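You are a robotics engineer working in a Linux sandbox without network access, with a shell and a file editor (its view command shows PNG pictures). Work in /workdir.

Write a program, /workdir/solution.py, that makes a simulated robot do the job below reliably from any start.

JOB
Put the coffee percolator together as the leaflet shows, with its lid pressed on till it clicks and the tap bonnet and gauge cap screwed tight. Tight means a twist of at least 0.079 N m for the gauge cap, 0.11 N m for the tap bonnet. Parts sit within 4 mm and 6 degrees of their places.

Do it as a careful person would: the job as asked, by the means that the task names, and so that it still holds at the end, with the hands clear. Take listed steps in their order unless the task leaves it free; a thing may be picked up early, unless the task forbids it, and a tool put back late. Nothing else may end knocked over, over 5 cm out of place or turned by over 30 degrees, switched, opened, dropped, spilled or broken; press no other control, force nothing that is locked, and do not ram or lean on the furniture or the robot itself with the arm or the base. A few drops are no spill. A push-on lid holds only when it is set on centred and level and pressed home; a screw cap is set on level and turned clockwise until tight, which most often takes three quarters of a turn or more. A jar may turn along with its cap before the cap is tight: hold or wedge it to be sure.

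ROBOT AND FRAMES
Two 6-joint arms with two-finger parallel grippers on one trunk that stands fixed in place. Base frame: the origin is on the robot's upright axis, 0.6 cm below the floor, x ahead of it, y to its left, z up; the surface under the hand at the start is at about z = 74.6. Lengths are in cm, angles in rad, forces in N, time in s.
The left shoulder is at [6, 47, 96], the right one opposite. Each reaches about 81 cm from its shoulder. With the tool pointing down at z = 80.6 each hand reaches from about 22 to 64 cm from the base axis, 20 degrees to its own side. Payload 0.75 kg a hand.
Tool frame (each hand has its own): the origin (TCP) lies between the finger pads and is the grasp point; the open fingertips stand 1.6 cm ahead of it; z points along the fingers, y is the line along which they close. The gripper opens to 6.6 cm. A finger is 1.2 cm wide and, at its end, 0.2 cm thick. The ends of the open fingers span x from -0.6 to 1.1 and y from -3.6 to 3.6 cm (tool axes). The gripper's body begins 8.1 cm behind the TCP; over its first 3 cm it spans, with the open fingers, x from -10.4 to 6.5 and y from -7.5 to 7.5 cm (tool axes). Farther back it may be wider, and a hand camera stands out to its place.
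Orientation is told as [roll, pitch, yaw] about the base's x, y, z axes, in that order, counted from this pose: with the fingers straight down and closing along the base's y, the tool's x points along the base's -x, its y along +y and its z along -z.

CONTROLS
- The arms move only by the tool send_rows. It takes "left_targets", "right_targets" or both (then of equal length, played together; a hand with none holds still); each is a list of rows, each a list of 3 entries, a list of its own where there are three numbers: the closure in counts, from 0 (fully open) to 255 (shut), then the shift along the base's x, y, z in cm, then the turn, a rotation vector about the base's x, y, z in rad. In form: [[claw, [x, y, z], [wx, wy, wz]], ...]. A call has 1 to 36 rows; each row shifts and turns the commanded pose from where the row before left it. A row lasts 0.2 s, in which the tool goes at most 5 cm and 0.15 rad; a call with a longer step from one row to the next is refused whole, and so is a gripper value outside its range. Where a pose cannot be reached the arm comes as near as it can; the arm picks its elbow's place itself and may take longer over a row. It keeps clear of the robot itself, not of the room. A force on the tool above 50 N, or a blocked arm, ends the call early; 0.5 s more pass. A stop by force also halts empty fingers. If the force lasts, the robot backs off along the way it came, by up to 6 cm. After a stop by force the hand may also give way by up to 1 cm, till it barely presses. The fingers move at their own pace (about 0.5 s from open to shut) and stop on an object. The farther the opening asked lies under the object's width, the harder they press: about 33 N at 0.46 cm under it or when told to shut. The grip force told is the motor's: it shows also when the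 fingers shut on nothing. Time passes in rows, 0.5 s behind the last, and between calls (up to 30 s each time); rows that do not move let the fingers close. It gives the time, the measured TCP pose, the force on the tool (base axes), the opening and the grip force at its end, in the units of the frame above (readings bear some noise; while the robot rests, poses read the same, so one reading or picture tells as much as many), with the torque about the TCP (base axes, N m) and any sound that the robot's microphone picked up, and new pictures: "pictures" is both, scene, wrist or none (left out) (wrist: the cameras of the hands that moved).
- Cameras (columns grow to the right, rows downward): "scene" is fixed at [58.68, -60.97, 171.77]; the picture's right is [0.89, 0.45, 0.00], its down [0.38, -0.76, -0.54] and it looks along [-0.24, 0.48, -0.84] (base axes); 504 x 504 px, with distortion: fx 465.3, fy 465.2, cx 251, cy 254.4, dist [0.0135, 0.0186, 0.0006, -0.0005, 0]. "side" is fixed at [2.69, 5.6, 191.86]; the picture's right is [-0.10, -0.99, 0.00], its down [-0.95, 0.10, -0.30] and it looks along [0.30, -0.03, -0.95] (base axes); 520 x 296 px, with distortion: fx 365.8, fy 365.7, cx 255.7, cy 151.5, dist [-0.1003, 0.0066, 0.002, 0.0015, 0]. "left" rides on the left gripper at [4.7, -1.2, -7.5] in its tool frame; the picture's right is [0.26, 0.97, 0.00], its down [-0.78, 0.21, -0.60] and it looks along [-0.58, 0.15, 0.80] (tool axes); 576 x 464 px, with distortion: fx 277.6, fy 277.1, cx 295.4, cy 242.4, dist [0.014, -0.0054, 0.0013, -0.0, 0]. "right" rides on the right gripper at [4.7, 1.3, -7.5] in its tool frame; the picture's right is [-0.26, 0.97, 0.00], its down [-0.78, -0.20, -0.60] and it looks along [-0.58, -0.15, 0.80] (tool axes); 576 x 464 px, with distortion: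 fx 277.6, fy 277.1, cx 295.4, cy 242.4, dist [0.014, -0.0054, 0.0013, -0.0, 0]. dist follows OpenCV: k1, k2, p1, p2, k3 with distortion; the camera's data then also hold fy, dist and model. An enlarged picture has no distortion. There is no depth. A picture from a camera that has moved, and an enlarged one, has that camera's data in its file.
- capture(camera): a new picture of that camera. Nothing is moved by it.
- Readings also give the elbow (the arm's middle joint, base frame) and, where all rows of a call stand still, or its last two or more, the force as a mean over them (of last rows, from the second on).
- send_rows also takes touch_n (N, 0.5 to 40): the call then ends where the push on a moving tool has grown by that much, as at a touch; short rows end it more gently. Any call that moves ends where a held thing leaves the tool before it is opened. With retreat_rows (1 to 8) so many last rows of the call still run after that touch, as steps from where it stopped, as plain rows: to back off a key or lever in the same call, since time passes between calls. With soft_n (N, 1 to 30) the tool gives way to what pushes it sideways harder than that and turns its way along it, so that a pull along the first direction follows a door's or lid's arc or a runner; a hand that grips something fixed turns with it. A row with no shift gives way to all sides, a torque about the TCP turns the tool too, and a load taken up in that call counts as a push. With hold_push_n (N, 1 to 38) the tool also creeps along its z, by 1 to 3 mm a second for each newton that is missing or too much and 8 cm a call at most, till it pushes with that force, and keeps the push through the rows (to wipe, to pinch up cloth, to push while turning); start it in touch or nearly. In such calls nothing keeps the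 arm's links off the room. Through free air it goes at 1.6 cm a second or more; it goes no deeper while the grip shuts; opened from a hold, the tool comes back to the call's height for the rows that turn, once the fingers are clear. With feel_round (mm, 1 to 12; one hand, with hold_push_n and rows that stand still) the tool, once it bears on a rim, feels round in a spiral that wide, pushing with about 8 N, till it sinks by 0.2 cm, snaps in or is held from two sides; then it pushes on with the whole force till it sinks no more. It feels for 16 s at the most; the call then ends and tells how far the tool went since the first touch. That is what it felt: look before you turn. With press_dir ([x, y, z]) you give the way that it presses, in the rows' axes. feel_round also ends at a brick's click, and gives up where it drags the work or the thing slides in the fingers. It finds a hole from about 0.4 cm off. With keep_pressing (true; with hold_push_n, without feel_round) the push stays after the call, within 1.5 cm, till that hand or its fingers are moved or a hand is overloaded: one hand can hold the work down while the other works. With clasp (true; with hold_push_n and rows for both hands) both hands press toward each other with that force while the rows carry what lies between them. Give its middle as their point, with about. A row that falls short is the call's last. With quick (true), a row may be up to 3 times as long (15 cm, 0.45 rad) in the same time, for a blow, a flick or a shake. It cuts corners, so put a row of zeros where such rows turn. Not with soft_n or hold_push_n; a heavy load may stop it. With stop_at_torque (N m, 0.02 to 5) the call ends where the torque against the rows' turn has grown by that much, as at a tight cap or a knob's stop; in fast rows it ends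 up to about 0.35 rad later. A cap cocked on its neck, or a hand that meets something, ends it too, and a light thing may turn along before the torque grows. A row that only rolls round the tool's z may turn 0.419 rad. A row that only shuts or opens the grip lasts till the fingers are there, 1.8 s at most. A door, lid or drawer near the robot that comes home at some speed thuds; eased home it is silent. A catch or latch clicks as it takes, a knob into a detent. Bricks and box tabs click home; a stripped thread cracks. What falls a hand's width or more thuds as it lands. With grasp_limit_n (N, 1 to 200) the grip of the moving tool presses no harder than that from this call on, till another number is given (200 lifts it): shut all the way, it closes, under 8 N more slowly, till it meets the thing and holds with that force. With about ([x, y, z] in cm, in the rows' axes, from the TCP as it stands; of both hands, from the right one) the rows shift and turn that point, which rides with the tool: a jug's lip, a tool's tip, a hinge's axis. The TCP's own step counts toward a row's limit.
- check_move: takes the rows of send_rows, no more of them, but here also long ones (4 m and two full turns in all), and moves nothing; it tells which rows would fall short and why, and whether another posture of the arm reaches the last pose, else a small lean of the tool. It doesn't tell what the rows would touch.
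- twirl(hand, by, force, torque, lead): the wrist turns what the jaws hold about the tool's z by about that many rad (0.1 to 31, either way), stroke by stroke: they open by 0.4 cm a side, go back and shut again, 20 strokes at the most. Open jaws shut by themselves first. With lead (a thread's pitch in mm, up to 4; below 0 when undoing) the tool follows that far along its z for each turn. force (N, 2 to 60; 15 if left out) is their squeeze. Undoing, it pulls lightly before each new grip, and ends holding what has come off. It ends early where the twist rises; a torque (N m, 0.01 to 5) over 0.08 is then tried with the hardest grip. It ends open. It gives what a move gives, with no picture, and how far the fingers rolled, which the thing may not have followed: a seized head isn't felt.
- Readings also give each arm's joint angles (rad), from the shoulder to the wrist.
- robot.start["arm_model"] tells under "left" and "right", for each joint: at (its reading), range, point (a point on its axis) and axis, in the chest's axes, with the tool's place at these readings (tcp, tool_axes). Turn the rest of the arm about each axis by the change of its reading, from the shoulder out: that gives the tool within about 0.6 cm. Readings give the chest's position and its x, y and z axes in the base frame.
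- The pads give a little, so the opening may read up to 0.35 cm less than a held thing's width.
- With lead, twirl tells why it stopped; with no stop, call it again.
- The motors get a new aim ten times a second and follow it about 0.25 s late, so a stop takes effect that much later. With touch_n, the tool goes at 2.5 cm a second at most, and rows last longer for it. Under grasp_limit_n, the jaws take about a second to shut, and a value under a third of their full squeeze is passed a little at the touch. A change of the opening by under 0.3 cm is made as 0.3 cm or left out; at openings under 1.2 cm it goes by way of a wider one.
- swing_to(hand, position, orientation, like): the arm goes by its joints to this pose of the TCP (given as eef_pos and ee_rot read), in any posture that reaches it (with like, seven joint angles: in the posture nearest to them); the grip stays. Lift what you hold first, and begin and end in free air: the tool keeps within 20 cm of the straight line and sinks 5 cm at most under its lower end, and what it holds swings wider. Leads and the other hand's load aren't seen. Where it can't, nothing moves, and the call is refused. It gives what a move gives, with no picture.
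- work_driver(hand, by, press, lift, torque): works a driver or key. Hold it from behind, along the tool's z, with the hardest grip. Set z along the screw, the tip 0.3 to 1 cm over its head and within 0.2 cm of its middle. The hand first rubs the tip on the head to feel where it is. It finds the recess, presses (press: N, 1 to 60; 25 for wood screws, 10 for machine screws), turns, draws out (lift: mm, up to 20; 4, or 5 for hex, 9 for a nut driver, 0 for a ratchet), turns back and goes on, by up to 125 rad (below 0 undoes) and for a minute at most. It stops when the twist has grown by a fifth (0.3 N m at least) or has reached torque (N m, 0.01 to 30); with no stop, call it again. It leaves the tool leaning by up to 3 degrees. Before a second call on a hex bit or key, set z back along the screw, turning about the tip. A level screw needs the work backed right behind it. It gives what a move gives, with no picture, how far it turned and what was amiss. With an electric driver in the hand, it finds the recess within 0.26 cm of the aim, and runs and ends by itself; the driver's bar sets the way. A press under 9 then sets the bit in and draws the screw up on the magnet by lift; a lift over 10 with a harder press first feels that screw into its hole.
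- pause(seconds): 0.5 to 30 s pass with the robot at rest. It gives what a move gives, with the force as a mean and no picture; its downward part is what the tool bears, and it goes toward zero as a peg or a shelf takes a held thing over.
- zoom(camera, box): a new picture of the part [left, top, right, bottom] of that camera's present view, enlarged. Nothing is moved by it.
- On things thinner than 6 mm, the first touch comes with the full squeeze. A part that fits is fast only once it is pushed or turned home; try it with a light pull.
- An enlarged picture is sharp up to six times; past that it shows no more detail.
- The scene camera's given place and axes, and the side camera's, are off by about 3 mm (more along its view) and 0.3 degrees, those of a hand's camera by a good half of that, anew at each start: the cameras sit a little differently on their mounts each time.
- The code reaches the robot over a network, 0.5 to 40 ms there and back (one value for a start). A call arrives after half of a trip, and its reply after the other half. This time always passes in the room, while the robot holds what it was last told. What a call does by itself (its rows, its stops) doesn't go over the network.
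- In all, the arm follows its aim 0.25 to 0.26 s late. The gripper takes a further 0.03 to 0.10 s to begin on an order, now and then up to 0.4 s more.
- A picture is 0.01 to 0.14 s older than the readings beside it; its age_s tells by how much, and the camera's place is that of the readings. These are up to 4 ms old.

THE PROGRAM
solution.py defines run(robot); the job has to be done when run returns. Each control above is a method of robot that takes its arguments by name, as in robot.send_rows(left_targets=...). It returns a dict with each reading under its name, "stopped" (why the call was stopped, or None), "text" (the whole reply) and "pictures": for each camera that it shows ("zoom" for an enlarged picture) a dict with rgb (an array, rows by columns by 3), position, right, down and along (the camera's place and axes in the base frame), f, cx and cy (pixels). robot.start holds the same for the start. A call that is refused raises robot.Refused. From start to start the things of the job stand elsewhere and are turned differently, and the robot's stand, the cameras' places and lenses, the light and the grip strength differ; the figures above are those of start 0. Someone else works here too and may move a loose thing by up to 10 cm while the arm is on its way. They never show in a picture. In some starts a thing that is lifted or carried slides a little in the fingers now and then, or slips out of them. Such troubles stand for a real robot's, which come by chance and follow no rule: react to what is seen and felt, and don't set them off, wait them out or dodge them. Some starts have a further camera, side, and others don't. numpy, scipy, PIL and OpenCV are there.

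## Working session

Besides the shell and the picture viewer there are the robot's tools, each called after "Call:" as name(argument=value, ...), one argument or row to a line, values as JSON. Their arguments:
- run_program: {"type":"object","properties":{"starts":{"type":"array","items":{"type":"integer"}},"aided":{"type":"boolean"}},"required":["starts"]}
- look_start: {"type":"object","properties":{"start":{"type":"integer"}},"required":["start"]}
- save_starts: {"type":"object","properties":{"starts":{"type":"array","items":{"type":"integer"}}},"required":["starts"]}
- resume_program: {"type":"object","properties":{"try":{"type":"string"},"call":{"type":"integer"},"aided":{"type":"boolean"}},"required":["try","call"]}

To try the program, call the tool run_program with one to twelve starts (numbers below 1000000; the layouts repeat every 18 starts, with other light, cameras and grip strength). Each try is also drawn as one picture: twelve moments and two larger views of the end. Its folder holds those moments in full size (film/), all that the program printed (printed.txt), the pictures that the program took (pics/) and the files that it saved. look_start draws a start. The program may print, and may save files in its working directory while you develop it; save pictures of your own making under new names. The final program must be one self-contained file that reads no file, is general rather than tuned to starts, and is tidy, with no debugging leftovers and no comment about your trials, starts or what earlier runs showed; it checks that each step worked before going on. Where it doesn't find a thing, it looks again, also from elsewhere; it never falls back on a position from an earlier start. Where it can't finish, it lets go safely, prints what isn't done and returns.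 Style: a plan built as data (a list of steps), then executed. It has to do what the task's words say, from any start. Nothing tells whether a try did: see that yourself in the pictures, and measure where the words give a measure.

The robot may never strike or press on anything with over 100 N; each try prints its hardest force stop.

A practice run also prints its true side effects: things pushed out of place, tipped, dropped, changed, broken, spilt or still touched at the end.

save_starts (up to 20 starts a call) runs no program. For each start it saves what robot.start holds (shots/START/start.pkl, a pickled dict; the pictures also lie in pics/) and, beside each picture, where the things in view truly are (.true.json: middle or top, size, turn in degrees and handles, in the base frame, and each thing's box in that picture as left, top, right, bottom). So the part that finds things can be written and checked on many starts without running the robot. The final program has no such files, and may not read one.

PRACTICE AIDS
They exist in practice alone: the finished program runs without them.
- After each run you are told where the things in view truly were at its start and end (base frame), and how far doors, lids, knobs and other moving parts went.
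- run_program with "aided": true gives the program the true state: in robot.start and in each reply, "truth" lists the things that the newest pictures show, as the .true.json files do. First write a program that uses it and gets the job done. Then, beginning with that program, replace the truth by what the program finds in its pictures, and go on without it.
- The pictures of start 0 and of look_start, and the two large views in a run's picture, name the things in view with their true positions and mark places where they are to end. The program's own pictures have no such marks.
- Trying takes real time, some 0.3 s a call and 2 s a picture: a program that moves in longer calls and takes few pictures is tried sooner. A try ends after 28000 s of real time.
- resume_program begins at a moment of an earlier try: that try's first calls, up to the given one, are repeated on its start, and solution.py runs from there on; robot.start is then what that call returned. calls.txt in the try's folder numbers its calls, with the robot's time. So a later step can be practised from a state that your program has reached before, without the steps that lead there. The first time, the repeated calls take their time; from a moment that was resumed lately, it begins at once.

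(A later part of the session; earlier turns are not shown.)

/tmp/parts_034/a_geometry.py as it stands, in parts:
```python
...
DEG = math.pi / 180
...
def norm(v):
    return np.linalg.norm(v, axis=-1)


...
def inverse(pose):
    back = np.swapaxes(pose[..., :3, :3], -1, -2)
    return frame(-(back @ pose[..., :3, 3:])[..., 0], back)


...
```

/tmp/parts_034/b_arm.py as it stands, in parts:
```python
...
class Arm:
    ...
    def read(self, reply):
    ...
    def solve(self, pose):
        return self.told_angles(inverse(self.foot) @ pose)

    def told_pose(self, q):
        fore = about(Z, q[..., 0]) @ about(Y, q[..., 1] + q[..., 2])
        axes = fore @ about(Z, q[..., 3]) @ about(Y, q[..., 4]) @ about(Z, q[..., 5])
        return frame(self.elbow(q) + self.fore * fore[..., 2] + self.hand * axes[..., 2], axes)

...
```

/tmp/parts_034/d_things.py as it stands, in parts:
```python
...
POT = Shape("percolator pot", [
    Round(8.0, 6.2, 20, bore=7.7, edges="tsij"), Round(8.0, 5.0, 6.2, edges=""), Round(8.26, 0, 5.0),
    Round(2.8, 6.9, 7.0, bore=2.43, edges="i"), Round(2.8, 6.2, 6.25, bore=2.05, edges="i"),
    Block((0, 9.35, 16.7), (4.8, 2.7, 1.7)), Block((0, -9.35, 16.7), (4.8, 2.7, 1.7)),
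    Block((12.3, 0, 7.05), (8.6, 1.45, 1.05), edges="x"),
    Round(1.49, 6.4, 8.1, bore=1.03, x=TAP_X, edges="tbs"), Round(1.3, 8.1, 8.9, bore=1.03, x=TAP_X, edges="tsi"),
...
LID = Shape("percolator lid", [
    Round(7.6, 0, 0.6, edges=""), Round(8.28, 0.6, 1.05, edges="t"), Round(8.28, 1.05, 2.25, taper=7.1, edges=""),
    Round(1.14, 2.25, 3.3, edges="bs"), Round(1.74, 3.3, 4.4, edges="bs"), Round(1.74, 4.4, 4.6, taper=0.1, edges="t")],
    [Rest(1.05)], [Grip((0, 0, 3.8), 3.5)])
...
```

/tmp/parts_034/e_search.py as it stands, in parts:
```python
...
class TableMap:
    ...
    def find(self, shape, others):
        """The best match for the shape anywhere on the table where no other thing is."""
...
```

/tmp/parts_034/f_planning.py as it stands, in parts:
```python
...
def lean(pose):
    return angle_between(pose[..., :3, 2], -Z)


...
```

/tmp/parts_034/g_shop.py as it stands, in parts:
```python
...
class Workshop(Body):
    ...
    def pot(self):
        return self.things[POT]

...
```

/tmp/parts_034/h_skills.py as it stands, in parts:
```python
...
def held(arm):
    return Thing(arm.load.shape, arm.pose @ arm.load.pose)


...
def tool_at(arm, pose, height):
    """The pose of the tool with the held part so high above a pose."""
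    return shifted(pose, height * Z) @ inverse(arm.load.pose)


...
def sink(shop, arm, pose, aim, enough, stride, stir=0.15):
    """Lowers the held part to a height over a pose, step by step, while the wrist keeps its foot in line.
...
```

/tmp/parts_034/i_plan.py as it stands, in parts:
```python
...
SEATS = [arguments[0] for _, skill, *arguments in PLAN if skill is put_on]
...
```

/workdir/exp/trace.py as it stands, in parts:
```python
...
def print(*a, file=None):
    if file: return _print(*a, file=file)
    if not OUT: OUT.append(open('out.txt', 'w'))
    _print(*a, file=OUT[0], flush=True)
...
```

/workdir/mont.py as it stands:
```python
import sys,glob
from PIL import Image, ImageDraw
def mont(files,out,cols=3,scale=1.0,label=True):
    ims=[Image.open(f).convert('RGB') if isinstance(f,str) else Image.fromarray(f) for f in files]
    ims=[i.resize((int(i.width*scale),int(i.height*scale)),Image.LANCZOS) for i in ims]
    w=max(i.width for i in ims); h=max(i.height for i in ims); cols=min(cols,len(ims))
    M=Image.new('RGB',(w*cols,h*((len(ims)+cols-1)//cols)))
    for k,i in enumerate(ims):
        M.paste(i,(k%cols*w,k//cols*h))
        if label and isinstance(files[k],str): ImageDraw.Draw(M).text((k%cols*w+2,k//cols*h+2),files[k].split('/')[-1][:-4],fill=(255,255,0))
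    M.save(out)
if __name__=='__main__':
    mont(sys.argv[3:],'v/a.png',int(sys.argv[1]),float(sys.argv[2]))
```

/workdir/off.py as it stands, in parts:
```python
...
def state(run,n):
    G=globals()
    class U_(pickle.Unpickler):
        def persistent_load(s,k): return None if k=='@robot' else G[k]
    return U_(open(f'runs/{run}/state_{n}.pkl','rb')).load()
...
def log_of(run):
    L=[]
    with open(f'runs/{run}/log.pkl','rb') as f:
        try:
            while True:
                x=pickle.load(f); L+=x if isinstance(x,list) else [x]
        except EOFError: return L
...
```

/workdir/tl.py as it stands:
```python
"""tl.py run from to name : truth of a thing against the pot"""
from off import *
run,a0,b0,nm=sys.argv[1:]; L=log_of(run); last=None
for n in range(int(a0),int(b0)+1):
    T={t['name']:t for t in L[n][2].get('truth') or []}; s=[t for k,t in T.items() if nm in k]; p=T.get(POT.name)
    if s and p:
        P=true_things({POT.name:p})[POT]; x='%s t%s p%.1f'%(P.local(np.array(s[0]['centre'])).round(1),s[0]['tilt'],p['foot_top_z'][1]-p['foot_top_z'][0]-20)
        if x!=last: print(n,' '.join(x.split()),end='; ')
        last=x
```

```bash
cd /workdir; cat off.py | head -60; python3 - <<EOF
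from off import *
for run,ns in (('034_start20',(402,403,404)),('034_start17',(279,280,281))):
    L=log_of(run)
    for n in ns:
        print(n,L[n][0],L[n][2]['text'][:600].replace('\n',' | '));print()
EOF
grep -l "out of reach" runs/03*/out.txt; grep -h "out of reach" runs/03*/out.txt | cut -c1-250
```

```text
import glob,sys
import os
os.system("rm -f v/a.png")
from mont import mont
for f in sorted(glob.glob('/workdir/parts/*.py'))+['/workdir/exp/dev.py']: exec(compile(open(f).read(),f,'exec'))
def load(run):
    L=log_of(run); S=L[0][2]; arms=[Arm(s,S) for s in SIDES]; V=[]; T={}
    for n,(name,k,r) in enumerate(L):
        if 'left_eef_pos' in r:
            for a in arms: a.read(r)
        for a in arms:
            key='zoom' if name=='zoom' and k['camera']==a.side else a.side
            if key in r['pictures']: V.append(View(a,r['pictures'][key])); V[-1].n=n
        for t in r.get('truth',[]): T.setdefault(t['name']+('' if t['name']!='leaflet' else 'LR'[t['centre'][1]<0]),t)
    return arms,V,T
def calibrated(run,upto=1e9):
    f=f'v/c_{run}_{upto}.pkl'; arms,V,T=load(run)
    if os.path.exists(f):
        for a,d in zip(arms,pickle.load(open(f,'rb'))): a.__dict__.update(d)
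    else:
        print('met',calibrate(arms,[v for v in V if 0<v.n<upto and abs(v.centre[0]-V[0].centre[0])<.01])); pickle.dump([a.__dict__ for a in arms],open(f,'wb'))
    for v in V: v.place()
    return arms,V,T
def show_cal(arms):
    for a in arms: print(a.side,a.offsets/DEG,'mount',a.mount[:3,3],rotvec(a.mount[:3,:3]@a.told_mount[:3,:3].T)/DEG,'foot',carry(a.foot,a.shoulder[None])[0]-a.shoulder,rotvec(a.foot[:3,:3])/DEG)
def dims(make,d,pose,views,leeway,sd=.3,reaches=(.2,.15,.12,.1,.08,.06,.05,.04,.03,.02,.02,.015,.015),others=(),fixed=()):
    keys=[k for k in d if k not in fixed]; d=dict(d); th=lambda dd,p:Thing(Shape('x',make(**dd)),p)
    g=globals(); mc=g['mark_count']; g['mark_count']=lambda l:40
    for reach in reaches:
        t=th(d,pose); pivot,moves=leeway.moves(t); J=[];r=[];c=[]
        for s in sightings(t,views,others,pivot,moves):
            w=max(reach*s.scale,.8); o,cl=s.nearest_edges(w); fl=[(s.view.project(th({**d,k:d[k]+1e-6},pose).outline(s.view.eye)[0][s.seen])[0]-s.pixels)*1e6*sd for k in keys]
            J.append(np.sum(np.concatenate([s.flow,fl])*s.normals,-1)/w); r.append(o/w); c.append(cl*s.weights)
        J=np.concatenate(J,1);r=np.concatenate(r);c=np.concatenate(c); x=np.zeros(len(J))
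        for _ in range(4):
            w=c/(1+(r-x@J)**2)**2; H=J*w@J.T+np.eye(len(J)); x=np.linalg.solve(H,J@(w*r))
        pose=moved(t,pivot,x[:len(moves)]@moves).pose
        for k,v in zip(keys,x[len(moves):]): d[k]+=v*sd
    e=np.sqrt(np.diag(np.linalg.inv(H)))[len(moves):]*sd
    print('share %.2f'%(w.sum()/len(w)),pose[:3,3],' '.join(f'{k}={d[k]:.3f}'+'?'*int(s>.04) for k,s in zip(keys,e))); g['mark_count']=mc
    return th(d,pose)
import io
def state(run,n):
    G=globals()
    class U_(pickle.Unpickler):
        def persistent_load(s,k): return None if k=='@robot' else G[k]
    return U_(open(f'runs/{run}/state_{n}.pkl','rb')).load()
def views_of(run,shop,base=0):
    L=log_of(run); V={}
    for a in shop.arms: a.load=None
    for n,(name,k,r) in enumerate(L):
        if 'left_eef_pos' in r:
            for a in shop.arms: a.read(r)
        for a in shop.arms:
            key='zoom' if name=='zoom' and k['camera']==a.side else a.side
            if key in r['pictures']: V[n+base]=View(a,r['pictures'][key])
    return V
def log_of(run):
    L=[]
    with open(f'runs/{run}/log.pkl','rb') as f:
402 send_rows time_s: 825.6 | left_eef_pos: [25.34, -20.27, 84.7] | left_ee_rot: [0.103, -0.927, -0.728] | left_wrist_force: [-0.3, -4.0, 8.0] | left_ft_torque: [-0.2, -0.01, -0.1] | left_gripper_width: 1.82 | left_finger_force: 31.1 | left_joint angles: [1.466, 1.108, 0.0, 0.71, -0.934, 0.864, 1.257] | left_elbow: [9.1, 17.7, 104.02] | left hand out of reach, approached as far as the arm can: row 18 (row 18: the arm would meet the robot's body; short by 0.3 cm and 0.017 rad) | right_eef_pos: [23.09, -50.06, 107.76] | right_ee_rot: [-0.021, -0.006, 0.024] | right_wrist_force: [1.4, 0.3, 0.8] | right_ft_torque: [0.0, 0.0, 0.01] | right

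403 send_rows time_s: 827.3 | left_eef_pos: [25.34, -20.27, 84.7] | left_ee_rot: [0.103, -0.927, -0.728] | left_wrist_force: [0.2, -4.5, 8.1] | left_mean force: [0.37, -4.7, 7.88] | left_ft_torque: [-0.22, 0.02, -0.14] | left_gripper_width: 1.82 | left_finger_force: 30.8 | left_joint angles: [1.466, 1.108, 0.0, 0.71, -0.934, 0.864, 1.257] | left_elbow: [9.1, 17.61, 104.0] | right_eef_pos: [23.09, -50.06, 107.76] | right_ee_rot: [-0.021, -0.006, 0.024] | right_wrist_force: [0.7, 0.8, 1.0] | right_mean force: [0.88, -0.11, 0.78] | right_ft_torque: [0.01, 0.0, 0.0] | right_gripper_width: 4.46 | right_finger_force: 0.1 | right_joint angles: [-0

404 send_rows time_s: 828.6 | left_eef_pos: [25.63, -20.06, 84.55] | left_ee_rot: [0.105, -0.92, -0.717] | left_wrist_force: [-0.7, 0.6, 9.6] | left_mean force: [-0.46, 0.16, 9.39] | left_ft_torque: [-0.22, 0.04, -0.02] | left_gripper_width: 3.02 | left_finger_force: 1.0 | left_joint angles: [1.463, 1.108, 0.0, 0.712, -0.929, 0.871, 1.257] | left_elbow: [9.19, 17.71, 103.99] | right_eef_pos: [23.09, -50.06, 107.76] | right_ee_rot: [-0.021, -0.006, 0.024] | right_wrist_force: [2.5, -0.1, -0.3] | right_mean force: [0.78, -0.01, 0.57] | right_ft_torque: [0.01, -0.04, 0.02] | right_gripper_width: 4.46 | right_finger_force: 0.1 | right_joint ang

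279 send_rows time_s: 538.3 | left_eef_pos: [23.98, 49.41, 111.34] | left_ee_rot: [0.009, -0.035, -0.113] | left_wrist_force: [0.9, -0.3, 1.0] | left_mean force: [1.07, -0.52, 0.6] | left_ft_torque: [-0.02, -0.01, 0.06] | left_gripper_width: 4.05 | left_finger_force: 0.0 | left_joint angles: [-0.134, -0.59, 0.0, 1.923, 0.0, 1.773, -0.248] | left_elbow: [-5.59, 45.39, 124.21] | right_eef_pos: [42.58, 5.15, 101.96] | right_ee_rot: [-0.063, -0.429, 0.889] | right_wrist_force: [0.0, -1.3, -0.3] | right_mean force: [-0.51, -0.89, -0.81] | right_ft_torque: [0.02, -0.04, 0.0] | right_gripper_width: 3.44 | right_finger_force: 32.7 | right_joint ang

280 send_rows time_s: 539.5 | left_eef_pos: [23.97, 49.41, 111.34] | left_ee_rot: [0.009, -0.035, -0.113] | left_wrist_force: [1.1, -1.0, 1.0] | left_ft_torque: [-0.03, -0.04, 0.03] | left_gripper_width: 4.05 | left_finger_force: 0.1 | left_joint angles: [-0.134, -0.59, 0.0, 1.923, 0.0, 1.773, -0.248] | left_elbow: [-5.59, 45.39, 124.21] | right_eef_pos: [42.58, 5.15, 101.96] | right_ee_rot: [-0.063, -0.429, 0.889] | right_wrist_force: [0.3, -0.2, -0.4] | right_ft_torque: [0.04, 0.02, 0.01] | right_gripper_width: 3.44 | right_finger_force: 33.2 | right_joint angles: [0.991, 0.946, 0.0, 0.234, -0.106, 1.541, 0.098] | right_elbow: [21.2, -2

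281 send_rows time_s: 544.4 | left_eef_pos: [23.97, 49.41, 111.34] | left_ee_rot: [0.009, -0.035, -0.113] | left_wrist_force: [0.9, -0.4, 1.5] | left_mean force: [1.33, -0.56, 1.08] | left_ft_torque: [-0.02, -0.02, 0.01] | left_gripper_width: 4.05 | left_finger_force: 0.1 | left_joint angles: [-0.134, -0.59, 0.0, 1.923, 0.0, 1.773, -0.248] | left_elbow: [-5.59, 45.39, 124.21] | right_eef_pos: [39.43, -19.1, 83.49] | right_ee_rot: [0.068, -0.38, 2.461] | right_wrist_force: [2.1, 1.2, -2.0] | right_mean force: [2.51, 1.78, -1.96] | right_ft_torque: [-0.06, 0.0, 0.02] | right_gripper_width: 3.42 | right_finger_force: 32.3 | right_joint angles:

runs/031_start9/out.txt
runs/034_start17/out.txt
runs/034_start20/out.txt
   #381 send_rows left hand out of reach, approached as far as the arm can: row 9 (row 9: the arm is stretched; short by 0.7 cm and 0.017 rad)
   #280 send_rows right hand out of reach, approached as far as the arm can: row 1 (row 1: the arm is stretched; short by 2.0 cm and 0.07 rad)
   #402 send_rows left hand out of reach, approached as far as the arm can: row 18 (row 18: the arm would meet the robot's body; short by 0.3 cm and 0.017 rad)
```

```bash
cd /workdir; ./o 034_start17 235 283 "FIND" | cut -c1-190; python3 tl.py 034_start17 245 283 lid
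```

```text
 #236 fit check_pot pot share 0.37 n 1290 d [0.08 0.07 -0.25] turn [0. 0. 0.05]
 #236 fit check_pot pot share 0.37 n 1290 d [0.08 0.07 -0.25] turn [0. 0. 0.05]
 #239 fit take_hold lid share 0.45 n 156 d [0.08 -0.14 -0.02]
 #240 settle tol 0.350 in 1: [-0.05 -0.06 -0.02]
 #241 fit take_hold lid share 0.45 n 303 d [0.09 -0.13 -0.03]
 #242 settle tol 0.100 in 1: [-0.01 -0.01 0.07]
 #243 fit take_hold lid share 0.44 n 428 d [0.1 -0.13 -0.03]
 #244 hold right lid pitch 30 opening 3.44 q [0.49 0.7 1.53 0.53 1.17 -2.22]
 #245 glide pick_up miss [-0.09 0.14 -0.15] turn [0.44 0.04 0.16] F [0.18 0.16 -2.5 ] in pot [10.36 21.13 3.78]
 #246 fit check_load lid share 0.46 n 97 d [-0.01 -0.04 0.12] turn [-0.1 0.23 0.13]
 #246 fit check_load lid share 0.47 n 96 d [-0.01 -0.05 0.12] turn [-0.03 0.27 0.12]
 #246 load at [0.36 0. 1.22] axis [-0.5 -0. -0.87]
 #251 fit check_pot pot share 0.47 n 105 d [0.26 0.17 0. ]
 #251 fit check_pot pot share 0.47 n 105 d [0.26 0.18 0. ]
 #253 fit check_load lid share 0.38 n 97 d [-0.05 -0.02 -0.01] turn [-0.02 0.05 0.01]
 #253 fit check_load lid share 0.38 n 97 d [-0.05 -0.03 -0.01] turn [0.03 0.04 0.03]
 #253 load at [0.41 -0. 1.2 ] axis [-0.5 -0. -0.87]
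 #253 state lined up
 #254 glide engage miss [-0.08 -0.09 -0.51] turn [-0.4 0.45 -0.2 ] F [-0.39 0.36 -0.23] in pot [0.1 0.06 20.69]
 #255 urge sink F [-2.86 -4.28 -1.91] [0.06 0.05 20.38] lag [0.23 -0.17 -0.83]
 #256 urge sink F [0.07 1.41 3. ] [-0.25 -0.11 19.94] lag [0.06 -0.36 -0.67]
 #257 urge sink F [1.38 2.9 5.19] [-0.28 -0.12 19.92] lag [-0.04 -0.44 -1.01]
 #258 urge sink F [-1.32 -1.37 1.97] [0.07 0.03 19.76] lag [0.09 -0.32 -1.21]
 #259 urge sink F [-1. 1.15 5.15] [-0.07 -0.07 19.78] lag [0.03 -0.42 -1.52]
 #260 urge stir F [-0.63 0.02 3.46] [-0.08 -0.04 19.73] lag [0.04 -0.39 -1.47]
 #261 urge sink F [-0.75 0.06 7.13] [-0.09 -0.05 19.72] lag [0.01 -0.43 -1.59]
 #262 urge stir F [0.59 0.66 2.99] [-0.15 0.04 19.73] lag [-0.1 -0.35 -1.6 ]
 #262 SUNK lid to 19.73 aim 19.10 off [0.16 0.02]
 #263 glide engage miss [-0.06 0.32 0.24] turn [0.25 -0.22 0.22] F [-2.25 -4.1 -1.72] in pot [-0.05 -0.32 22.44]
 #267 fit check_pot pot share 0.42 n 128 d [-0.1 -0.16 0. ] turn [0. 0. 0.19]
 #267 fit check_pot pot share 0.42 n 128 d [-0.1 -0.16 0. ] turn [0. 0. 0.26]
 #269 fit check_load lid share 0.28 n 101 d [0.07 0.14 -0. ] turn [1.9 -1.89 -0.08]
 #269 fit check_load lid share 0.39 n 109 d [0.27 0.29 0. ] turn [4.26 -4.86 -0.44]
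 #269 load at [0.44 -0.01 1.22] axis [-0.4 0.01 -0.92]
 #269 state lined up
 #270 glide engage miss [-0.06 0.16 0.62] turn [1.15 -0.3 0. ] F [-1.58 -2.2 -1.27] in pot [0.01 -0.17 21.82]
 #271 urge sink F [-0.95 -1.42 -0.87] [0.16 0.09 20.88] lag [0.39 -0.06 0.09]
 #272 urge sink F [-0.26 -0.52 -0.5 ] [0.05 0.01 20.17] lag [0.29 -0.26 0.49]
 #273 urge sink F [1.09 3.61 2.82] [-0.12 -0.1 19.71] lag [0.1 -0.53 0.58]
 #274 urge sink F [1.34 3.65 3.32] [-0.13 -0.05 19.66] lag [0.03 -0.62 0.27]
 #275 urge sink F [1.16 3.4 4.46] [-0.14 -0.05 19.65] lag [-0.03 -0.67 -0.06]
 #276 urge sink F [4.58 7. 5.73] [-0.13 -0.05 19.68] lag [-0.08 -0.71 -0.4 ]
 #277 urge stir F [3.41 4.9 3.25] [0.01 -0.07 19.71] lag [0.04 -0.68 -0.42]
 #278 urge stir F [1.65 2.94 0.4 ] [0.05 -0.03 19.7 ] lag [0.06 -0.64 -0.41]
 #278 SUNK lid to 19.70 aim 19.10 off [-0.06 0.01]
 #279 glide engage miss [-0.26 -0.7 0.56] turn [0.06 -0.2 0.04] F [-0.51 -0.89 -0.81] in pot [0.48 0.57 22.76]
Trouble while trying to press the lid on till it clicks: the lid can't be put down the way it sits in the fingers
 #279 state trouble
 #280 send_rows right hand out of reach, approached as far as the arm can: row 1 (row 1: the arm is stretched; short by 2.0 cm and 0.07 rad)
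 #282 fit check_load lid share 0.10 n 107 d [-0.03 0.03 0.04] turn [-0.42 -0.78 -0.05]
 #282 fit check_load lid share 0.16 n 98 d [-0.54 0.46 0.72] turn [7.06 8.61 -0.43]
Trouble while trying to press the lid on till it clicks: the lid doesn't show between the fingers
 #282 state trouble
245 [10.3 21.1 6.1] t0 p0.0; 248 [13.9 14.7 24.9] t12 p0.0; 249 [14.2 9.9 24.2] t0 p0.0; 252 [-0.2 0. 23.9] t1 p0.0; 254 [-0.3 -0.1 23. ] t1 p0.0; 255 [-0.3 -0.1 22.7] t1 p0.0; 256 [-0.7 -0.2 22.2] t0 p0.0; 257 [-0.7 -0.3 22.2] t1 p0.0; 258 [-0.4 -0.2 22.1] t5 p0.0; 259 [-0.6 -0.3 22.1] t6 p0.0; 260 [-0.6 -0.3 22. ] t7 p0.0; 262 [-0.7 -0.3 22. ] t6 p0.0; 263 [-0.6 -0.6 24.7] t7 p0.0; 265 [14.9 1. 24.7] t6 p0.0; 268 [-0.9 -0. 24.3] t6 p0.0; 270 [-0.3 -0.4 24.2] t1 p0.0; 271 [-0.2 -0.2 23.3] t1 p0.0; 272 [-0.5 -0.4 22.6] t1 p0.0; 273 [-0.5 -0.3 22. ] t5 p0.0; 277 [-0.4 -0.2 22. ] t5 p0.1; 278 [-0.4 -0.2 22. ] t5 p0.0; 279 [-0.2 0.2 25.2] t5 p0.0; 281 [ 5.1 21.4 9.4] t100 p0.0; 283 [ 4.7 20.9 9. ] t98 p0.0; 
```

```bash
cd /workdir; cat > t11.py <<'EOF'
from off import *
import re
for d in sorted(glob.glob('runs/02[6-9]_*')+glob.glob('runs/03[04]_*')):
    if not os.path.exists(d+'/out.txt'): continue
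    txt=open(d+'/out.txt').read()
    m=re.search(r'== #(\d+) step 5',txt)
    if not m: continue
    part=txt[m.start():]
    h=re.search(r'#(\d+) hold (\w+) percolator lid pitch (\d+)',part)
    if not h: continue
    u=re.search(r'#(\d+) state lined up',part[h.start():])
    if not u: continue
    n=int(u.group(1))
    try: shop,step,(arm,axis)=state(d[5:],n); L=log_of(d[5:]); L[n]
    except Exception as e: print(d,e); continue
    T={}
    for k in range(n+1):
        for t in L[k][2].get('truth') or []: T[t['name']]=t
    fits=re.findall(r'fit check_pot percolator pot share (\S+) n (\d+) d \[(.*?)\]',part[h.start():h.start()+u.start()])
    pre=re.findall(r'fit check_pot percolator pot share (\S+) n (\d+) d \[(.*?)\]',part[:h.start()])
    true=np.array(T[LID.name]['centre'])-np.array(T[POT.name]['centre'])
    bel=held(arm).middle-shop.pot.middle
    dd=np.array(fits[-2][2].split(),float)
    print(d[5:],h.group(2)[0],h.group(3),'reach %.0f'%norm((shop.pot.place-arm.shoulder)[:2]),'err',true-bel,'without loaded view',true-bel-dd,'n',fits[-2][1],'pre',pre[-2][2], 'sunk',re.findall(r'SUNK percolator lid to (\S+)',part))
EOF
python3 t11.py; cat exp/dev.py | head -60
```

```text
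029_start0 r 23 reach 60 err [5.35 0.82 0.04] without loaded view [5.3  0.67 0.04] n 78 pre  0.13  0.17 -0.15 sunk ['19.68', '19.71', '0.05', '19.73', '19.32']
029_start1 r 23 reach 61 err [5.22 1.   0.03] without loaded view [5.24 1.   0.03] n 123 pre 0.04 0.03 0.06 sunk ['19.38']
029_start3 r 23 reach 60 err [5.12 0.55 0.09] without loaded view [5.12 0.63 0.09] n 66 pre  0.03  0.08 -0.12 sunk ['19.29']
030_start4 r 45 reach 69 err [ 4.43 -2.96 -0.09] without loaded view [ 4.32 -2.87 -0.09] n 115 pre  0.07  0.18 -0.11 sunk ['19.43']
030_start5 r 30 reach 61 err [ 2.86  4.35 -0.02] without loaded view [ 2.86  4.39 -0.02] n 128 pre -0.02 -0.02  0.06 sunk ['19.41']
030_start8 r 23 reach 61 err [ 2.13  4.71 -0.1 ] without loaded view [ 2.15  4.75 -0.1 ] n 117 pre  0.03  0.08 -0.03 sunk ['19.33']
030_start9 r 23 reach 59 err [ 4.83  2.12 -0.06] without loaded view [ 4.82  2.07 -0.06] n 138 pre  0.37  0.43 -0.01 sunk ['19.40']
034_start12 r 23 reach 60 err [3.17 4.06 0.02] without loaded view [3.23 4.04 0.02] n 134 pre -0.02 -0.01  0.02 sunk ['19.32']
034_start13 r 23 reach 58 err [-1.08  5.   -0.08] without loaded view [-1.12  4.96 -0.08] n 153 pre -0.02 -0.   -0.01 sunk ['19.41']
034_start14 r 30 reach 63 err [3.78 3.57 0.  ] without loaded view [3.81 3.59 0.  ] n 124 pre  0.04  0.07 -0.12 sunk ['19.28']
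034_start15 r 23 reach 59 err [3.82 3.62 0.04] without loaded view [3.81 3.58 0.04] n 194 pre  0.03 -0.03 -0.05 sunk ['19.32']
034_start16 r 23 reach 58 err [ 3.74  3.45 -0.01] without loaded view [ 3.82  3.51 -0.01] n 181 pre  0.08 -0.05  0.03 sunk ['19.31']
034_start17 r 30 reach 64 err [ 5.16  1.99 -0.  ] without loaded view [ 4.9   1.82 -0.  ] n 105 pre  0.08  0.07 -0.25 sunk ['19.73', '19.70']
034_start19 r 23 reach 60 err [3.06 4.4  0.06] without loaded view [3.05 4.41 0.06] n 293 pre  0.03  0.08 -0.14 sunk ['19.58']
034_start20 r 8 reach 50 err [1.99 4.75 0.07] without loaded view [2.   4.75 0.07] n 212 pre 0.03 0.17 0.   sunk ['19.33']
034_start24 r 23 reach 59 err [-0.7   5.07  0.  ] without loaded view [-0.68  5.09  0.  ] n 182 pre  0.01  0.02 -0.03 sunk ['19.30']
034_start25 r 23 reach 60 err [2.37 4.75 0.12] without loaded view [2.32 4.77 0.12] n 129 pre -0.08 -0.04  0.09 sunk ['19.42']


import pickle, time, os
np.set_printoptions(linewidth=200, suppress=True, precision=2)
class Logged:
    def __init__(s, robot):
        s._r = robot; s.start = robot.start; s.Refused = robot.Refused; s.log = []; s.base = 0; s.f = open('log.pkl', 'wb'); s.note('start', {}, robot.start)
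    def note(s, name, k, r):
        pickle.dump((name, k, r), s.f); s.f.flush(); s.log.append((name, None, {'truth': r.get('truth')}))
    def __getattr__(s, name):
        def f(**k):
            r = getattr(s._r, name)(**k); s.note(name, k, r)
            t = [l for l in r['text'].split('\n') if not l.startswith(('left_', 'right_', 'chest', 'time', 'stops so')) and 'allow a turn' not in l and 'of its own' not in l and l.strip()]
            if t and name not in ('capture', 'zoom'): print('   #%d' % s.n, name, ' / '.join(t)[:260])
            return r
        return f
    @property
    def n(s): return s.base + len(s.log) - 1
    def save(s): s.f.close()
def zoom_on(robot, cam, p, half):
    C = robot.start['pictures'][cam]; H, W = C['rgb'].shape[:2]
    d = carry(inverse(camera_pose(C)), np.array([p]))[0]; q = d[:2] / d[2] * C['f'] + [C['cx'], C['cy']]
    k = max(W / 12, half * C['f'] / d[2] * W / H)
    return robot.zoom(camera=cam, box=[int(q[0] - k), int(q[1] - k * H / W), int(q[0] + k), int(q[1] + k * H / W)])
def true_things(T):
    out = {}
    for sh in (POT, STEM, SPRING, BASKET, SPREADER, LID, SEAL, BONNET, TUBE, CAP, HOLDER):
        t = T.get(sh.name)
        if not t: continue
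        c = np.array(t['centre']); R = about(Z, (t['yaw'] - 90) * DEG)
        if t['tilt'] > 45: R = about(Z, t['yaw'] * DEG) @ about(Y, t['tilt'] * DEG)
        p = c - R[:, 2] * sh.height / 2
        if sh is POT: p = p - R[:, 0] * 5.13
        out[sh] = Thing(sh, frame(p, R))
    return out
TOUR0=[(26,56,104,-50,20),(36,52,106,-10,0),(40,50,108,-90,0),(30,46,116,-40,25),(22,40,98,10,15),(34,38,106,0,-15),(42,34,108,-80,10),(38,30,106,85,-10),(36,26,106,40,0),(22,24,104,0,0),(36,14,100,-50,48),(43,13,106,-35,26),(30,8,104,0,10),(24,10,104,-85,5)]
def tour_pose0(arm,v):
    s=1 if arm.side=='left' else -1
    return frame([v[0],s*v[1],v[2]],about(Z,s*v[3]*DEG)@about(Y,-v[4]*DEG)@FINGERS_DOWN)
def drawn(v, things, others=(), crop=None, size=400):
    im = v.rgb.copy(); S = [Sighting(t, v, [o for o in list(others) + list(things) if o is not t], t.place, np.eye(6)) for t in things]
    P = np.concatenate([s.pixels for s in S]) if S else np.zeros((0, 2))
    if crop and len(P): c = (P.max(0) + P.min(0)) / 2; h = max((P.max(0) - P.min(0)).max() / 2 * crop, 25)
    else: c = v.size / 2; h = v.size.max() / 2
    k = size / (2 * h); A = np.array([[k, 0, size / 2 - k * c[0]], [0, k, size / 2 - k * c[1]]])
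    im[(cv2.morphologyEx(v.free, cv2.MORPH_GRADIENT, np.ones((2, 2))) > 0)] = (0, 120, 255)
    im = cv2.warpAffine(im, A, (size, size), flags=cv2.INTER_CUBIC)
    for s, col in zip(S, [(255, 0, 0), (255, 255, 0), (255, 0, 255)] * 9):
        for p in s.pixels @ A[:, :2].T + A[:, 2]: cv2.circle(im, tuple((p * 16).round().astype(int)), 17, col, -1, cv2.LINE_AA, 4)
    return im
```

```bash
cd /workdir; sed -i "s/true=np.array(T\[LID.name\]\['centre'\])-np.array(T\[POT.name\]\['centre'\])/W=true_things(T); true=W[LID].middle-W[POT].middle/; s/'n',fits/'pot',shop.pot.place-W[POT].place,'lid',held(arm).middle-W[LID].middle,'n',fits/; s/'without loaded view',true-bel-dd/'w\/o',true-bel-dd/" t11.py; python3 t11.py | tr -s ' ' | cut -c1-200
```

```text
029_start0 r 23 reach 60 err [0.27 0.11 0.04] w/o [ 0.22 -0.04 0.04] pot [0.1 0.21 0.31] lid [-0.17 0.1 0.28] n 78 pre 0.13 0.17 -0.15 sunk ['19.68', '19.71', '0.05', '19.73', '19.32']
029_start1 r 23 reach 61 err [0.17 0.11 0.03] w/o [0.19 0.11 0.03] pot [ 0.71 -0.44 0.2 ] lid [ 0.55 -0.55 0.17] n 123 pre 0.04 0.03 0.06 sunk ['19.38']
029_start3 r 23 reach 60 err [0.02 0.01 0.09] w/o [0.02 0.09 0.09] pot [ 0.74 0.03 -0.09] lid [ 0.72 0.01 -0.18] n 66 pre 0.03 0.08 -0.12 sunk ['19.29']
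030_start4 r 45 reach 69 err [ 0.23 -0.02 -0.09] w/o [ 0.12 0.07 -0.09] pot [0.73 0.37 0.12] lid [0.5 0.39 0.21] n 115 pre 0.07 0.18 -0.11 sunk ['19.43']
030_start5 r 30 reach 61 err [-0.01 0.09 -0.02] w/o [-0.01 0.13 -0.02] pot [ 0.55 -0.31 0.05] lid [ 0.56 -0.41 0.07] n 128 pre -0.02 -0.02 0.06 sunk ['19.41']
030_start8 r 23 reach 61 err [ 0.05 0.02 -0.1 ] w/o [ 0.07 0.06 -0.1 ] pot [-0.18 -0.21 0.12] lid [-0.23 -0.23 0.21] n 117 pre 0.03 0.08 -0.03 sunk ['19.33']
030_start9 r 23 reach 59 err [ 0.11 0.12 -0.06] w/o [ 0.1 0.07 -0.06] pot [0.37 0.03 0. ] lid [ 0.26 -0.08 0.06] n 138 pre 0.37 0.43 -0.01 sunk ['19.40']
034_start12 r 23 reach 60 err [0.01 0.01 0.02] w/o [ 0.07 -0.01 0.02] pot [-0.32 0.09 -0.18] lid [-0.32 0.08 -0.21] n 134 pre -0.02 -0.01 0.02 sunk ['19.32']
034_start13 r 23 reach 58 err [ 0.07 0. -0.08] w/o [ 0.03 -0.04 -0.08] pot [ 0.27 -0.48 -0.03] lid [ 0.2 -0.48 0.04] n 153 pre -0.02 -0. -0.01 sunk ['19.41']
034_start14 r 30 reach 63 err [0.02 0.07 0. ] w/o [0.05 0.09 0. ] pot [-0.02 0.73 -0.05] lid [-0.05 0.66 -0.05] n 124 pre 0.04 0.07 -0.12 sunk ['19.28']
034_start15 r 23 reach 59 err [0.13 0.05 0.04] w/o [0.12 0.01 0.04] pot [0.19 0.6 0.15] lid [0.06 0.55 0.11] n 194 pre 0.03 -0.03 -0.05 sunk ['19.32']
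034_start16 r 23 reach 58 err [-0.01 -0.05 -0.01] w/o [ 0.07 0.01 -0.01] pot [ 0.49 0.03 -0.14] lid [ 0.5 0.09 -0.13] n 181 pre 0.08 -0.05 0.03 sunk ['19.31']
034_start17 r 30 reach 64 err [ 0.31 0.32 -0. ] w/o [ 0.05 0.15 -0. ] pot [ 0.28 0.53 -0.11] lid [-0.04 0.22 -0.1 ] n 105 pre 0.08 0.07 -0.25 sunk ['19.73', '19.70']
034_start19 r 23 reach 60 err [0.19 0.15 0.06] w/o [0.18 0.16 0.06] pot [ 0.63 -0.35 0.17] lid [ 0.44 -0.5 0.11] n 293 pre 0.03 0.08 -0.14 sunk ['19.58']
034_start20 r 8 reach 50 err [-0.01 0.03 0.07] w/o [-0. 0.03 0.07] pot [0.58 0.35 0.08] lid [0.6 0.32 0.01] n 212 pre 0.03 0.17 0. sunk ['19.33']
034_start24 r 23 reach 59 err [0.1 0. 0. ] w/o [0.12 0.02 0. ] pot [ 0.29 -0.24 0.11] lid [ 0.19 -0.24 0.1 ] n 182 pre 0.01 0.02 -0.03 sunk ['19.30']
034_start25 r 23 reach 60 err [0.12 0.14 0.12] w/o [0.07 0.16 0.12] pot [ 0.36 -0.02 0.07] lid [ 0.24 -0.16 -0.05] n 129 pre -0.08 -0.04 0.09 sunk ['19.42']
```

```bash
cd /workdir; cat > t11.py <<'EOF'
from off import *
L=log_of('034_start17')
for n in (253,269,279):
    shop,step,x=state('034_start17',n); a=shop.arms[1]
    print(n,a.motors,L[n if n==279 else n-1][2]['right_joint angles'],'cmd',a.command,'slack',a.slack*100,'crank',a.crank,a.upper,a.fore,a.hand,'off',a.offsets)
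    print(a.told_pose(a.command)[:3,3]-a.told_pose(a.motors)[:3,3], shop.pot.place, shop.table)
for n in range(247,283):
    r=L[n][2]
    if 'right_joint angles' in r: print(n,r['right_joint angles'],r['right_eef_pos'],len(L[n][1].get('right_targets',[])))
print(L[280][1])
EOF
python3 t11.py; grep -n "hold right percolator pot\|hold left percolator pot\|^== " runs/034_start17/out.txt
```

```text
253 [ 1.01  0.72  0.74 -0.14  1.16  0.14] [1.007, 0.721, 0.0, 0.74, -0.147, 1.162, 0.141] cmd [ 1.    0.71  0.72 -0.15  1.16  0.15] slack [-0.48  1.04 -0.7   0.1   0.1  -0.2 ] crank 0.19563505559033556 30.588221589363446 30.004871271178622 19.975830395755768 off [-0.02  0.01 -0.02  0.07  0.03 -0.01]
[0.41 0.1  1.2 ] [42.83  5.7  74.29] 74.33698799465475
269 [ 1.    0.74  0.69 -0.16  1.18  0.15] [1.002, 0.742, 0.0, 0.689, -0.154, 1.183, 0.145] cmd [ 1.    0.73  0.68 -0.15  1.17  0.15] slack [-0.44  1.1  -0.69  0.1   0.1  -0.2 ] crank 0.19563505559033556 30.588221589363446 30.004871271178622 19.975830395755768 off [-0.02  0.01 -0.02  0.07  0.03 -0.01]
[0.19 0.08 1.17] [42.73  5.54 74.29] 74.33698799465475
279 [ 0.99  0.93  0.28 -0.11  1.52  0.1 ] [0.991, 0.946, 0.0, 0.236, -0.106, 1.539, 0.098] cmd [ 0.99  0.98  0.13 -0.11  1.58  0.11] slack [-0.32  1.2  -0.7   0.1   0.1   0.2 ] crank 0.19563505559033556 30.588221589363446 30.004871271178622 19.975830395755768 off [-0.02  0.01 -0.02  0.07  0.03 -0.01]
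[0.15 0.03 1.15] [42.73  5.54 74.29] 74.33698799465475
248 [0.887, 0.08, 0.0, 1.658, -0.014, 1.068, -0.407] [34.29, -12.68, 101.58] 17
249 [1.028, 0.047, 0.0, 1.777, -0.175, 0.798, 0.192] [32.07, -8.52, 101.09] 8
252 [1.007, 0.721, 0.0, 0.74, -0.147, 1.162, 0.141] [42.49, 5.59, 100.76] 15
254 [1.005, 0.731, 0.0, 0.75, -0.147, 1.145, 0.141] [42.59, 5.81, 99.85] 3
255 [1.005, 0.738, 0.0, 0.747, -0.147, 1.145, 0.141] [42.63, 5.85, 99.54] 6
256 [1.005, 0.738, 0.0, 0.764, -0.148, 1.115, 0.14] [42.79, 6.07, 99.1] 6
257 [1.005, 0.735, 0.0, 0.775, -0.15, 1.105, 0.14] [42.8, 6.08, 99.08] 6
258 [1.005, 0.731, 0.0, 0.78, -0.145, 1.117, 0.138] [42.59, 5.86, 98.91] 6
259 [1.005, 0.731, 0.0, 0.785, -0.145, 1.105, 0.138] [42.66, 5.97, 98.93] 6
260 [1.007, 0.726, 0.0, 0.794, -0.148, 1.098, 0.14] [42.64, 5.95, 98.89] 36
261 [1.007, 0.726, 0.0, 0.794, -0.148, 1.096, 0.138] [42.65, 5.96, 98.88] 5
262 [1.004, 0.726, 0.0, 0.796, -0.147, 1.094, 0.141] [42.75, 5.88, 98.88] 36
263 [1.009, 0.745, 0.0, 0.67, -0.145, 1.194, 0.133] [42.57, 6.17, 101.6] 7
265 [1.203, 0.222, 0.0, 1.532, -0.274, 0.887, 0.401] [28.45, -0.34, 101.59] 13
268 [1.002, 0.742, 0.0, 0.689, -0.154, 1.183, 0.145] [43.06, 5.71, 101.24] 12
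270 [0.995, 0.944, 0.0, 0.276, -0.099, 1.484, 0.105] [42.75, 5.91, 101.01] 4
271 [0.993, 0.969, 0.0, 0.255, -0.101, 1.508, 0.101] [42.77, 5.74, 100.07] 6
272 [0.993, 0.99, 0.0, 0.236, -0.101, 1.51, 0.094] [42.84, 5.88, 99.36] 6
273 [0.993, 0.941, 0.0, 0.351, -0.101, 1.438, 0.094] [42.92, 6.0, 98.89] 6
274 [0.995, 0.908, 0.0, 0.419, -0.108, 1.398, 0.094] [42.88, 5.94, 98.84] 6
275 [0.995, 0.883, 0.0, 0.468, -0.108, 1.367, 0.096] [42.85, 5.9, 98.83] 6
276 [0.995, 0.864, 0.0, 0.506, -0.108, 1.34, 0.098] [42.82, 5.87, 98.86] 5
277 [0.995, 0.857, 0.0, 0.518, -0.106, 1.337, 0.099] [42.7, 5.84, 98.88] 36
278 [0.995, 0.86, 0.0, 0.511, -0.106, 1.344, 0.099] [42.69, 5.8, 98.87] 36
279 [0.991, 0.946, 0.0, 0.236, -0.106, 1.539, 0.098] [42.58, 5.15, 101.96] 7
280 [0.991, 0.946, 0.0, 0.234, -0.106, 1.541, 0.098] [42.58, 5.15, 101.96] 15
281 [0.546, 0.578, 0.0, 1.552, 0.353, 1.234, -2.086] [39.43, -19.1, 83.49] 22
{'right_targets': [[255, [0.1623494506116785, -1.3946596687287762, 1.6464851316128772], [-0.031140247981983653, -0.007307203647501483, 0.07167915661004118]], [255, [0.05924505211871889, -1.224472825387303, 0.557824951440125], [-0.037497818470940886, 0.0018002010632993373, 0.0705658761481128]], [255, [-0.04322589275651012, -1.305491874332076, 0.5127722490078668], [-0.03487406244899374, 0.003293013021859712, 0.07102344816734114]], [255, [-0.14789474464033958, -1.3791124515520234, 0.46368925729876764], [-0.032196485296260284, 0.004709076853138557, 0.07139986031791075]], [255, [-0.2542076316017372, -1.4450871747400882, 0.4107374656245071], [-0.02946939893093426, 0.0060442164177010324, 0.07169399619501274]], [255, [-0.36159955122495546, -1.503210123009679, 0.3540932702933475], [-0.02669737459446331, 0.007294433364153644, 0.07190491237779696]], [255, [-0.4694974810865773, -1.5533177007335732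, 0.29394736298121416], [-0.023885232069913657, 0.008455925664805375, 0.07203184120863136]], [255, [-0.5773235358392981, -1.5952892673177992, 0.23050406920766875], [-0.02103802766660983, 0.009525105538316082, 0.07207419316176042]], [255, [-0.6844981532965875, -1.6290475298342528, 0.16398063921239725], [-0.01816104101148236, 0.010498616675774954, 0.0720315587953077]], [255, [-0.7904432917442108, -1.654558696761998, 0.09460649369097496], [-0.015259760693095188, 0.011373350689334004, 0.07190371028152615]], [255, [-0.8945856206364624, -1.6718323924233722, 0.022622427001266487], [-0.01233986880965146, 0.012146462705534006, 0.07169060251118893]], [255, [-0.996359686866839, -1.6809213330392474, -0.05172022940237753], [-0.0094072244774493, 0.012815386028874191, 0.07139237376901741]], [255, [0, 0, 0], [0, 0, 0]], [255, [0, 0, 0], [0, 0, 0]], [255, [0, 0, 0], [0, 0, 0]]]}
1:== #0 step 0 find the pot and its parts  cpu 0 mem 98 13:58
15:== #16 step 1 stand the pump stem in the well  cpu 62 mem 329 14:04
54:== #62 step 2 slide the spring onto the stem  cpu 66 mem 329 14:05
93:== #112 step 3 slide the basket onto the stem  cpu 70 mem 329 14:07
132:== #163 step 4 lay the spreader on the basket  cpu 74 mem 329 14:08
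168:== #212 step 5 press the lid on till it clicks  cpu 79 mem 329 14:10
174:  #220 hold left percolator pot pitch 8 opening 2.98 q [-0.98  0.6   1.48  0.14  1.01 -1.16]
287:== #306 end
```

```bash
cd /workdir; cat > t11.py <<'EOF'
from off import *
import re
rows=[]
for d in sorted(glob.glob('runs/029_*')+glob.glob('runs/03[04]_*')):
    txt=open(d+'/out.txt').read()
    for u in re.finditer(r'#(\d+) state lined up',txt):
        n=int(u.group(1)); shop,step,(arm,axis)=state(d[5:],n); seat=SEATS[step-1]
        goal=(inverse(shop.pot.pose)@axis)[:3,3]
        part=txt[u.end():]; part=part[:part.find('SUNK')]
        P=np.array([np.array(x.split(),float) for x in re.findall(r'urge sink.*?in pot \[(.*?)\]',part)])
        if not len(P): continue
        free=P[P[:,2]>seat.mouth-0.1]
        if len(free)<2: continue
        dev=norm((free-goal)[1:,:2])
        rows.append((arm.solve(tool_at(arm,axis,seat.mouth))[2],np.sqrt(np.mean(dev**2)),dev.max(),step,lean(arm.pose)/DEG))
R=np.array(rows)
for lo,hi in ((0,.7),(.7,.85),(.85,1.0),(1,1.2),(1.2,1.5),(1.5,1.9),(1.9,3)):
    m=(R[:,0]>=lo)&(R[:,0]<hi); print(lo,hi,m.sum(),'rms %.2f max mean %.2f max %.2f'%(R[m,1].mean(),R[m,2].mean(),R[m,2].max()),np.bincount(R[m,3].astype(int),minlength=10)[1:])
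for s in range(1,10): m=R[:,3]==s; print(s,'q3',np.percentile(R[m,0],[0,25,50,100]),'lean',np.percentile(R[m,4],[0,50,100]))
EOF
python3 t11.py; python3 - <<EOF
from off import *
L=log_of('034_start20'); print([L[n][2]['time_s'] for n in range(398,405)],{k:v for k,v in L[402][2].items() if not k.startswith(('left_','right_','text','truth','pic'))})
EOF
```

```text
0 0.7 1 rms 0.05 max mean 0.05 max 0.05 [0 0 0 0 1 0 0 0 0]
0.7 0.85 18 rms 0.11 max mean 0.13 max 0.30 [0 7 3 3 4 1 0 0 0]
0.85 1.0 45 rms 0.08 max mean 0.10 max 0.22 [ 0  7 10 12 10  0  0  5  1]
1 1.2 24 rms 0.08 max mean 0.11 max 0.18 [1 2 2 2 6 0 0 6 5]
1.2 1.5 47 rms 0.09 max mean 0.14 max 0.33 [19  2  1  0  0  5  6  2 12]
1.5 1.9 24 rms 0.09 max mean 0.14 max 0.34 [ 0  0  0  0  0 13 11  0  0]
[810.4, 812.1, 819.8, 821.5, 825.6, 827.3, 828.6] {'stopped': None, 'time_s': 825.6, 'left hand out of reach, approached as far as the arm can': "row 18 (row 18: the arm would meet the robot's body; short by 0.3 cm and 0.017 rad)", "left joints allow a turn about the tool's z of": [0.524, -1.047], 'chest position': [-0.02, -0.02, 96.0], 'chest axes': [[1.0, 0.0, 0.0001], [0.0, 1.0, 0.0001], [-0.0001, -0.0001, 1.0]]}/workdir/t11.py:18: RuntimeWarning: Mean of empty slice.
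  m=(R[:,0]>=lo)&(R[:,0]<hi); print(lo,hi,m.sum(),'rms %.2f max mean %.2f max %.2f'%(R[m,1].mean(),R[m,2].mean(),R[m,2].max()),np.bincount(R[m,3].astype(int),minlength=10)[1:])
numpy/_core/_methods.py:144: RuntimeWarning: invalid value encountered in scalar divide
  ret = ret.dtype.type(ret / rcount)
Traceback (most recent call last):
  File "/workdir/t11.py", line 18, in <module>
    m=(R[:,0]>=lo)&(R[:,0]<hi); print(lo,hi,m.sum(),'rms %.2f max mean %.2f max %.2f'%(R[m,1].mean(),R[m,2].mean(),R[m,2].max()),np.bincount(R[m,3].astype(int),minlength=10)[1:])
                                                                                                                   ~~~~~~~~~~^^
ValueError: zero-size array to reduction operation maximum which has no identity
```

```bash
cd /workdir; ./o 034_start13 460 640 "FIND\|fit check_load\|fit take_hold\|fit locate\|fit <\|state s" | cut -c1-190
```

```text
 #464 settle tol 0.350 in 1: [-0.11 0.06 -0.09]
 #467 settle tol 0.100 in 2: [0.04 -0.07 -0.03]
 #469 hold right tap bonnet pitch 45 opening 3.50 q [-0.12 0.57 2.05 -2.28 0.34 2.55]
 #470 glide pick_up miss [-0.15 0.02 0.05] turn [-0.07 0.25 0.06] F [2.17 -0.44 -1.66] in pot [57.45 2.88 5.87]
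 #471 load at [0.46 -0.02 1.54] axis [0.77 0. -0.63]
Trouble while trying to screw the tap bonnet tight: the tap bonnet can't be put down the way it sits in the fingers
 #471 state trouble
 #473 load at [0.46 -0.02 1.54] axis [0.77 0. -0.64]
 #474 settle tol 0.150 in 1: [0.12 -0.03 0.13]
 #475 glide set_down miss [-0.02 -0.05 -0.02] turn [0.19 -0. -0.06] F [-1.41 0.07 0.96] in pot [57.55 3. 2.8 ]
 #476 urge sink F [-1.38 0.61 1.17] [57.51 3.02 2.41] lag [0.02 -0.23 -0.4 ]
 #477 urge sink F [-1.4 0.74 1.57] [57.55 3. 1.96] lag [0.03 -0.18 -0.36]
 #478 urge sink F [-2.25 0.32 3.48] [57.59 3.13 1.73] lag [-0.1 -0.13 -0.53]
 #479 urge sink F [-3.32 0.9 7.22] [57.71 3.36 1.72] lag [-0.38 -0.02 -0.95]
 #479 SUNK tap bonnet to -0.09 aim -0.40 off [0.36 -0.16]
 #481 glide let_go miss [0. 0.07 -0.03] turn [0.22 0.01 0.01] F [1.93 -0.01 -1.89] 
 #506 settle tol 0.350 in 1: [-0.01 -0.05 -0.17]
 #510 send_rows stopped in row 3 (right hand): the force on the tool passed its limit at 51 N (the readings are from after the stop); the commanded pose is now the measur
Trouble while trying to screw the tap bonnet tight: stopped in row 3 (right hand): the force on the tool passed its limit at 51 N (the readings are from after the stop); 
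 #510 state trouble
 #536 settle tol 0.350 in 1: [-0.27 0.02 -0.27]
 #539 send_rows stopped in row 4 (right hand): the force on the tool passed its limit at 51 N (the readings are from after the stop); the commanded pose is now the measur
Trouble while trying to screw the tap bonnet tight: stopped in row 4 (right hand): the force on the tool passed its limit at 51 N (the readings are from after the stop); 
 #539 state trouble
 #565 settle tol 0.350 in 1: [-0.18 -0.05 -0.25]
 #568 send_rows stopped in row 4 (right hand): the force on the tool passed its limit at 54 N (the readings are from after the stop); the commanded pose is now the measur
Trouble while trying to screw the tap bonnet tight: stopped in row 4 (right hand): the force on the tool passed its limit at 54 N (the readings are from after the stop); 
 #568 state trouble
 #595 settle tol 0.350 in 2: [-0.08 0.05 -0.05]
Trouble while trying to screw the tap bonnet tight: something holds the right hand 0.8 cm off its goal
 #598 state trouble
 #625 settle tol 0.350 in 2: [-0.05 -0.01 -0.01]
 #629 send_rows stopped in row 3 (right hand): the force on the tool passed its limit at 52 N (the readings are from after the stop); the commanded pose is now the measur
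Trouble while trying to screw the tap bonnet tight: stopped in row 3 (right hand): the force on the tool passed its limit at 52 N (the readings are from after the stop); 
 #629 state trouble
```

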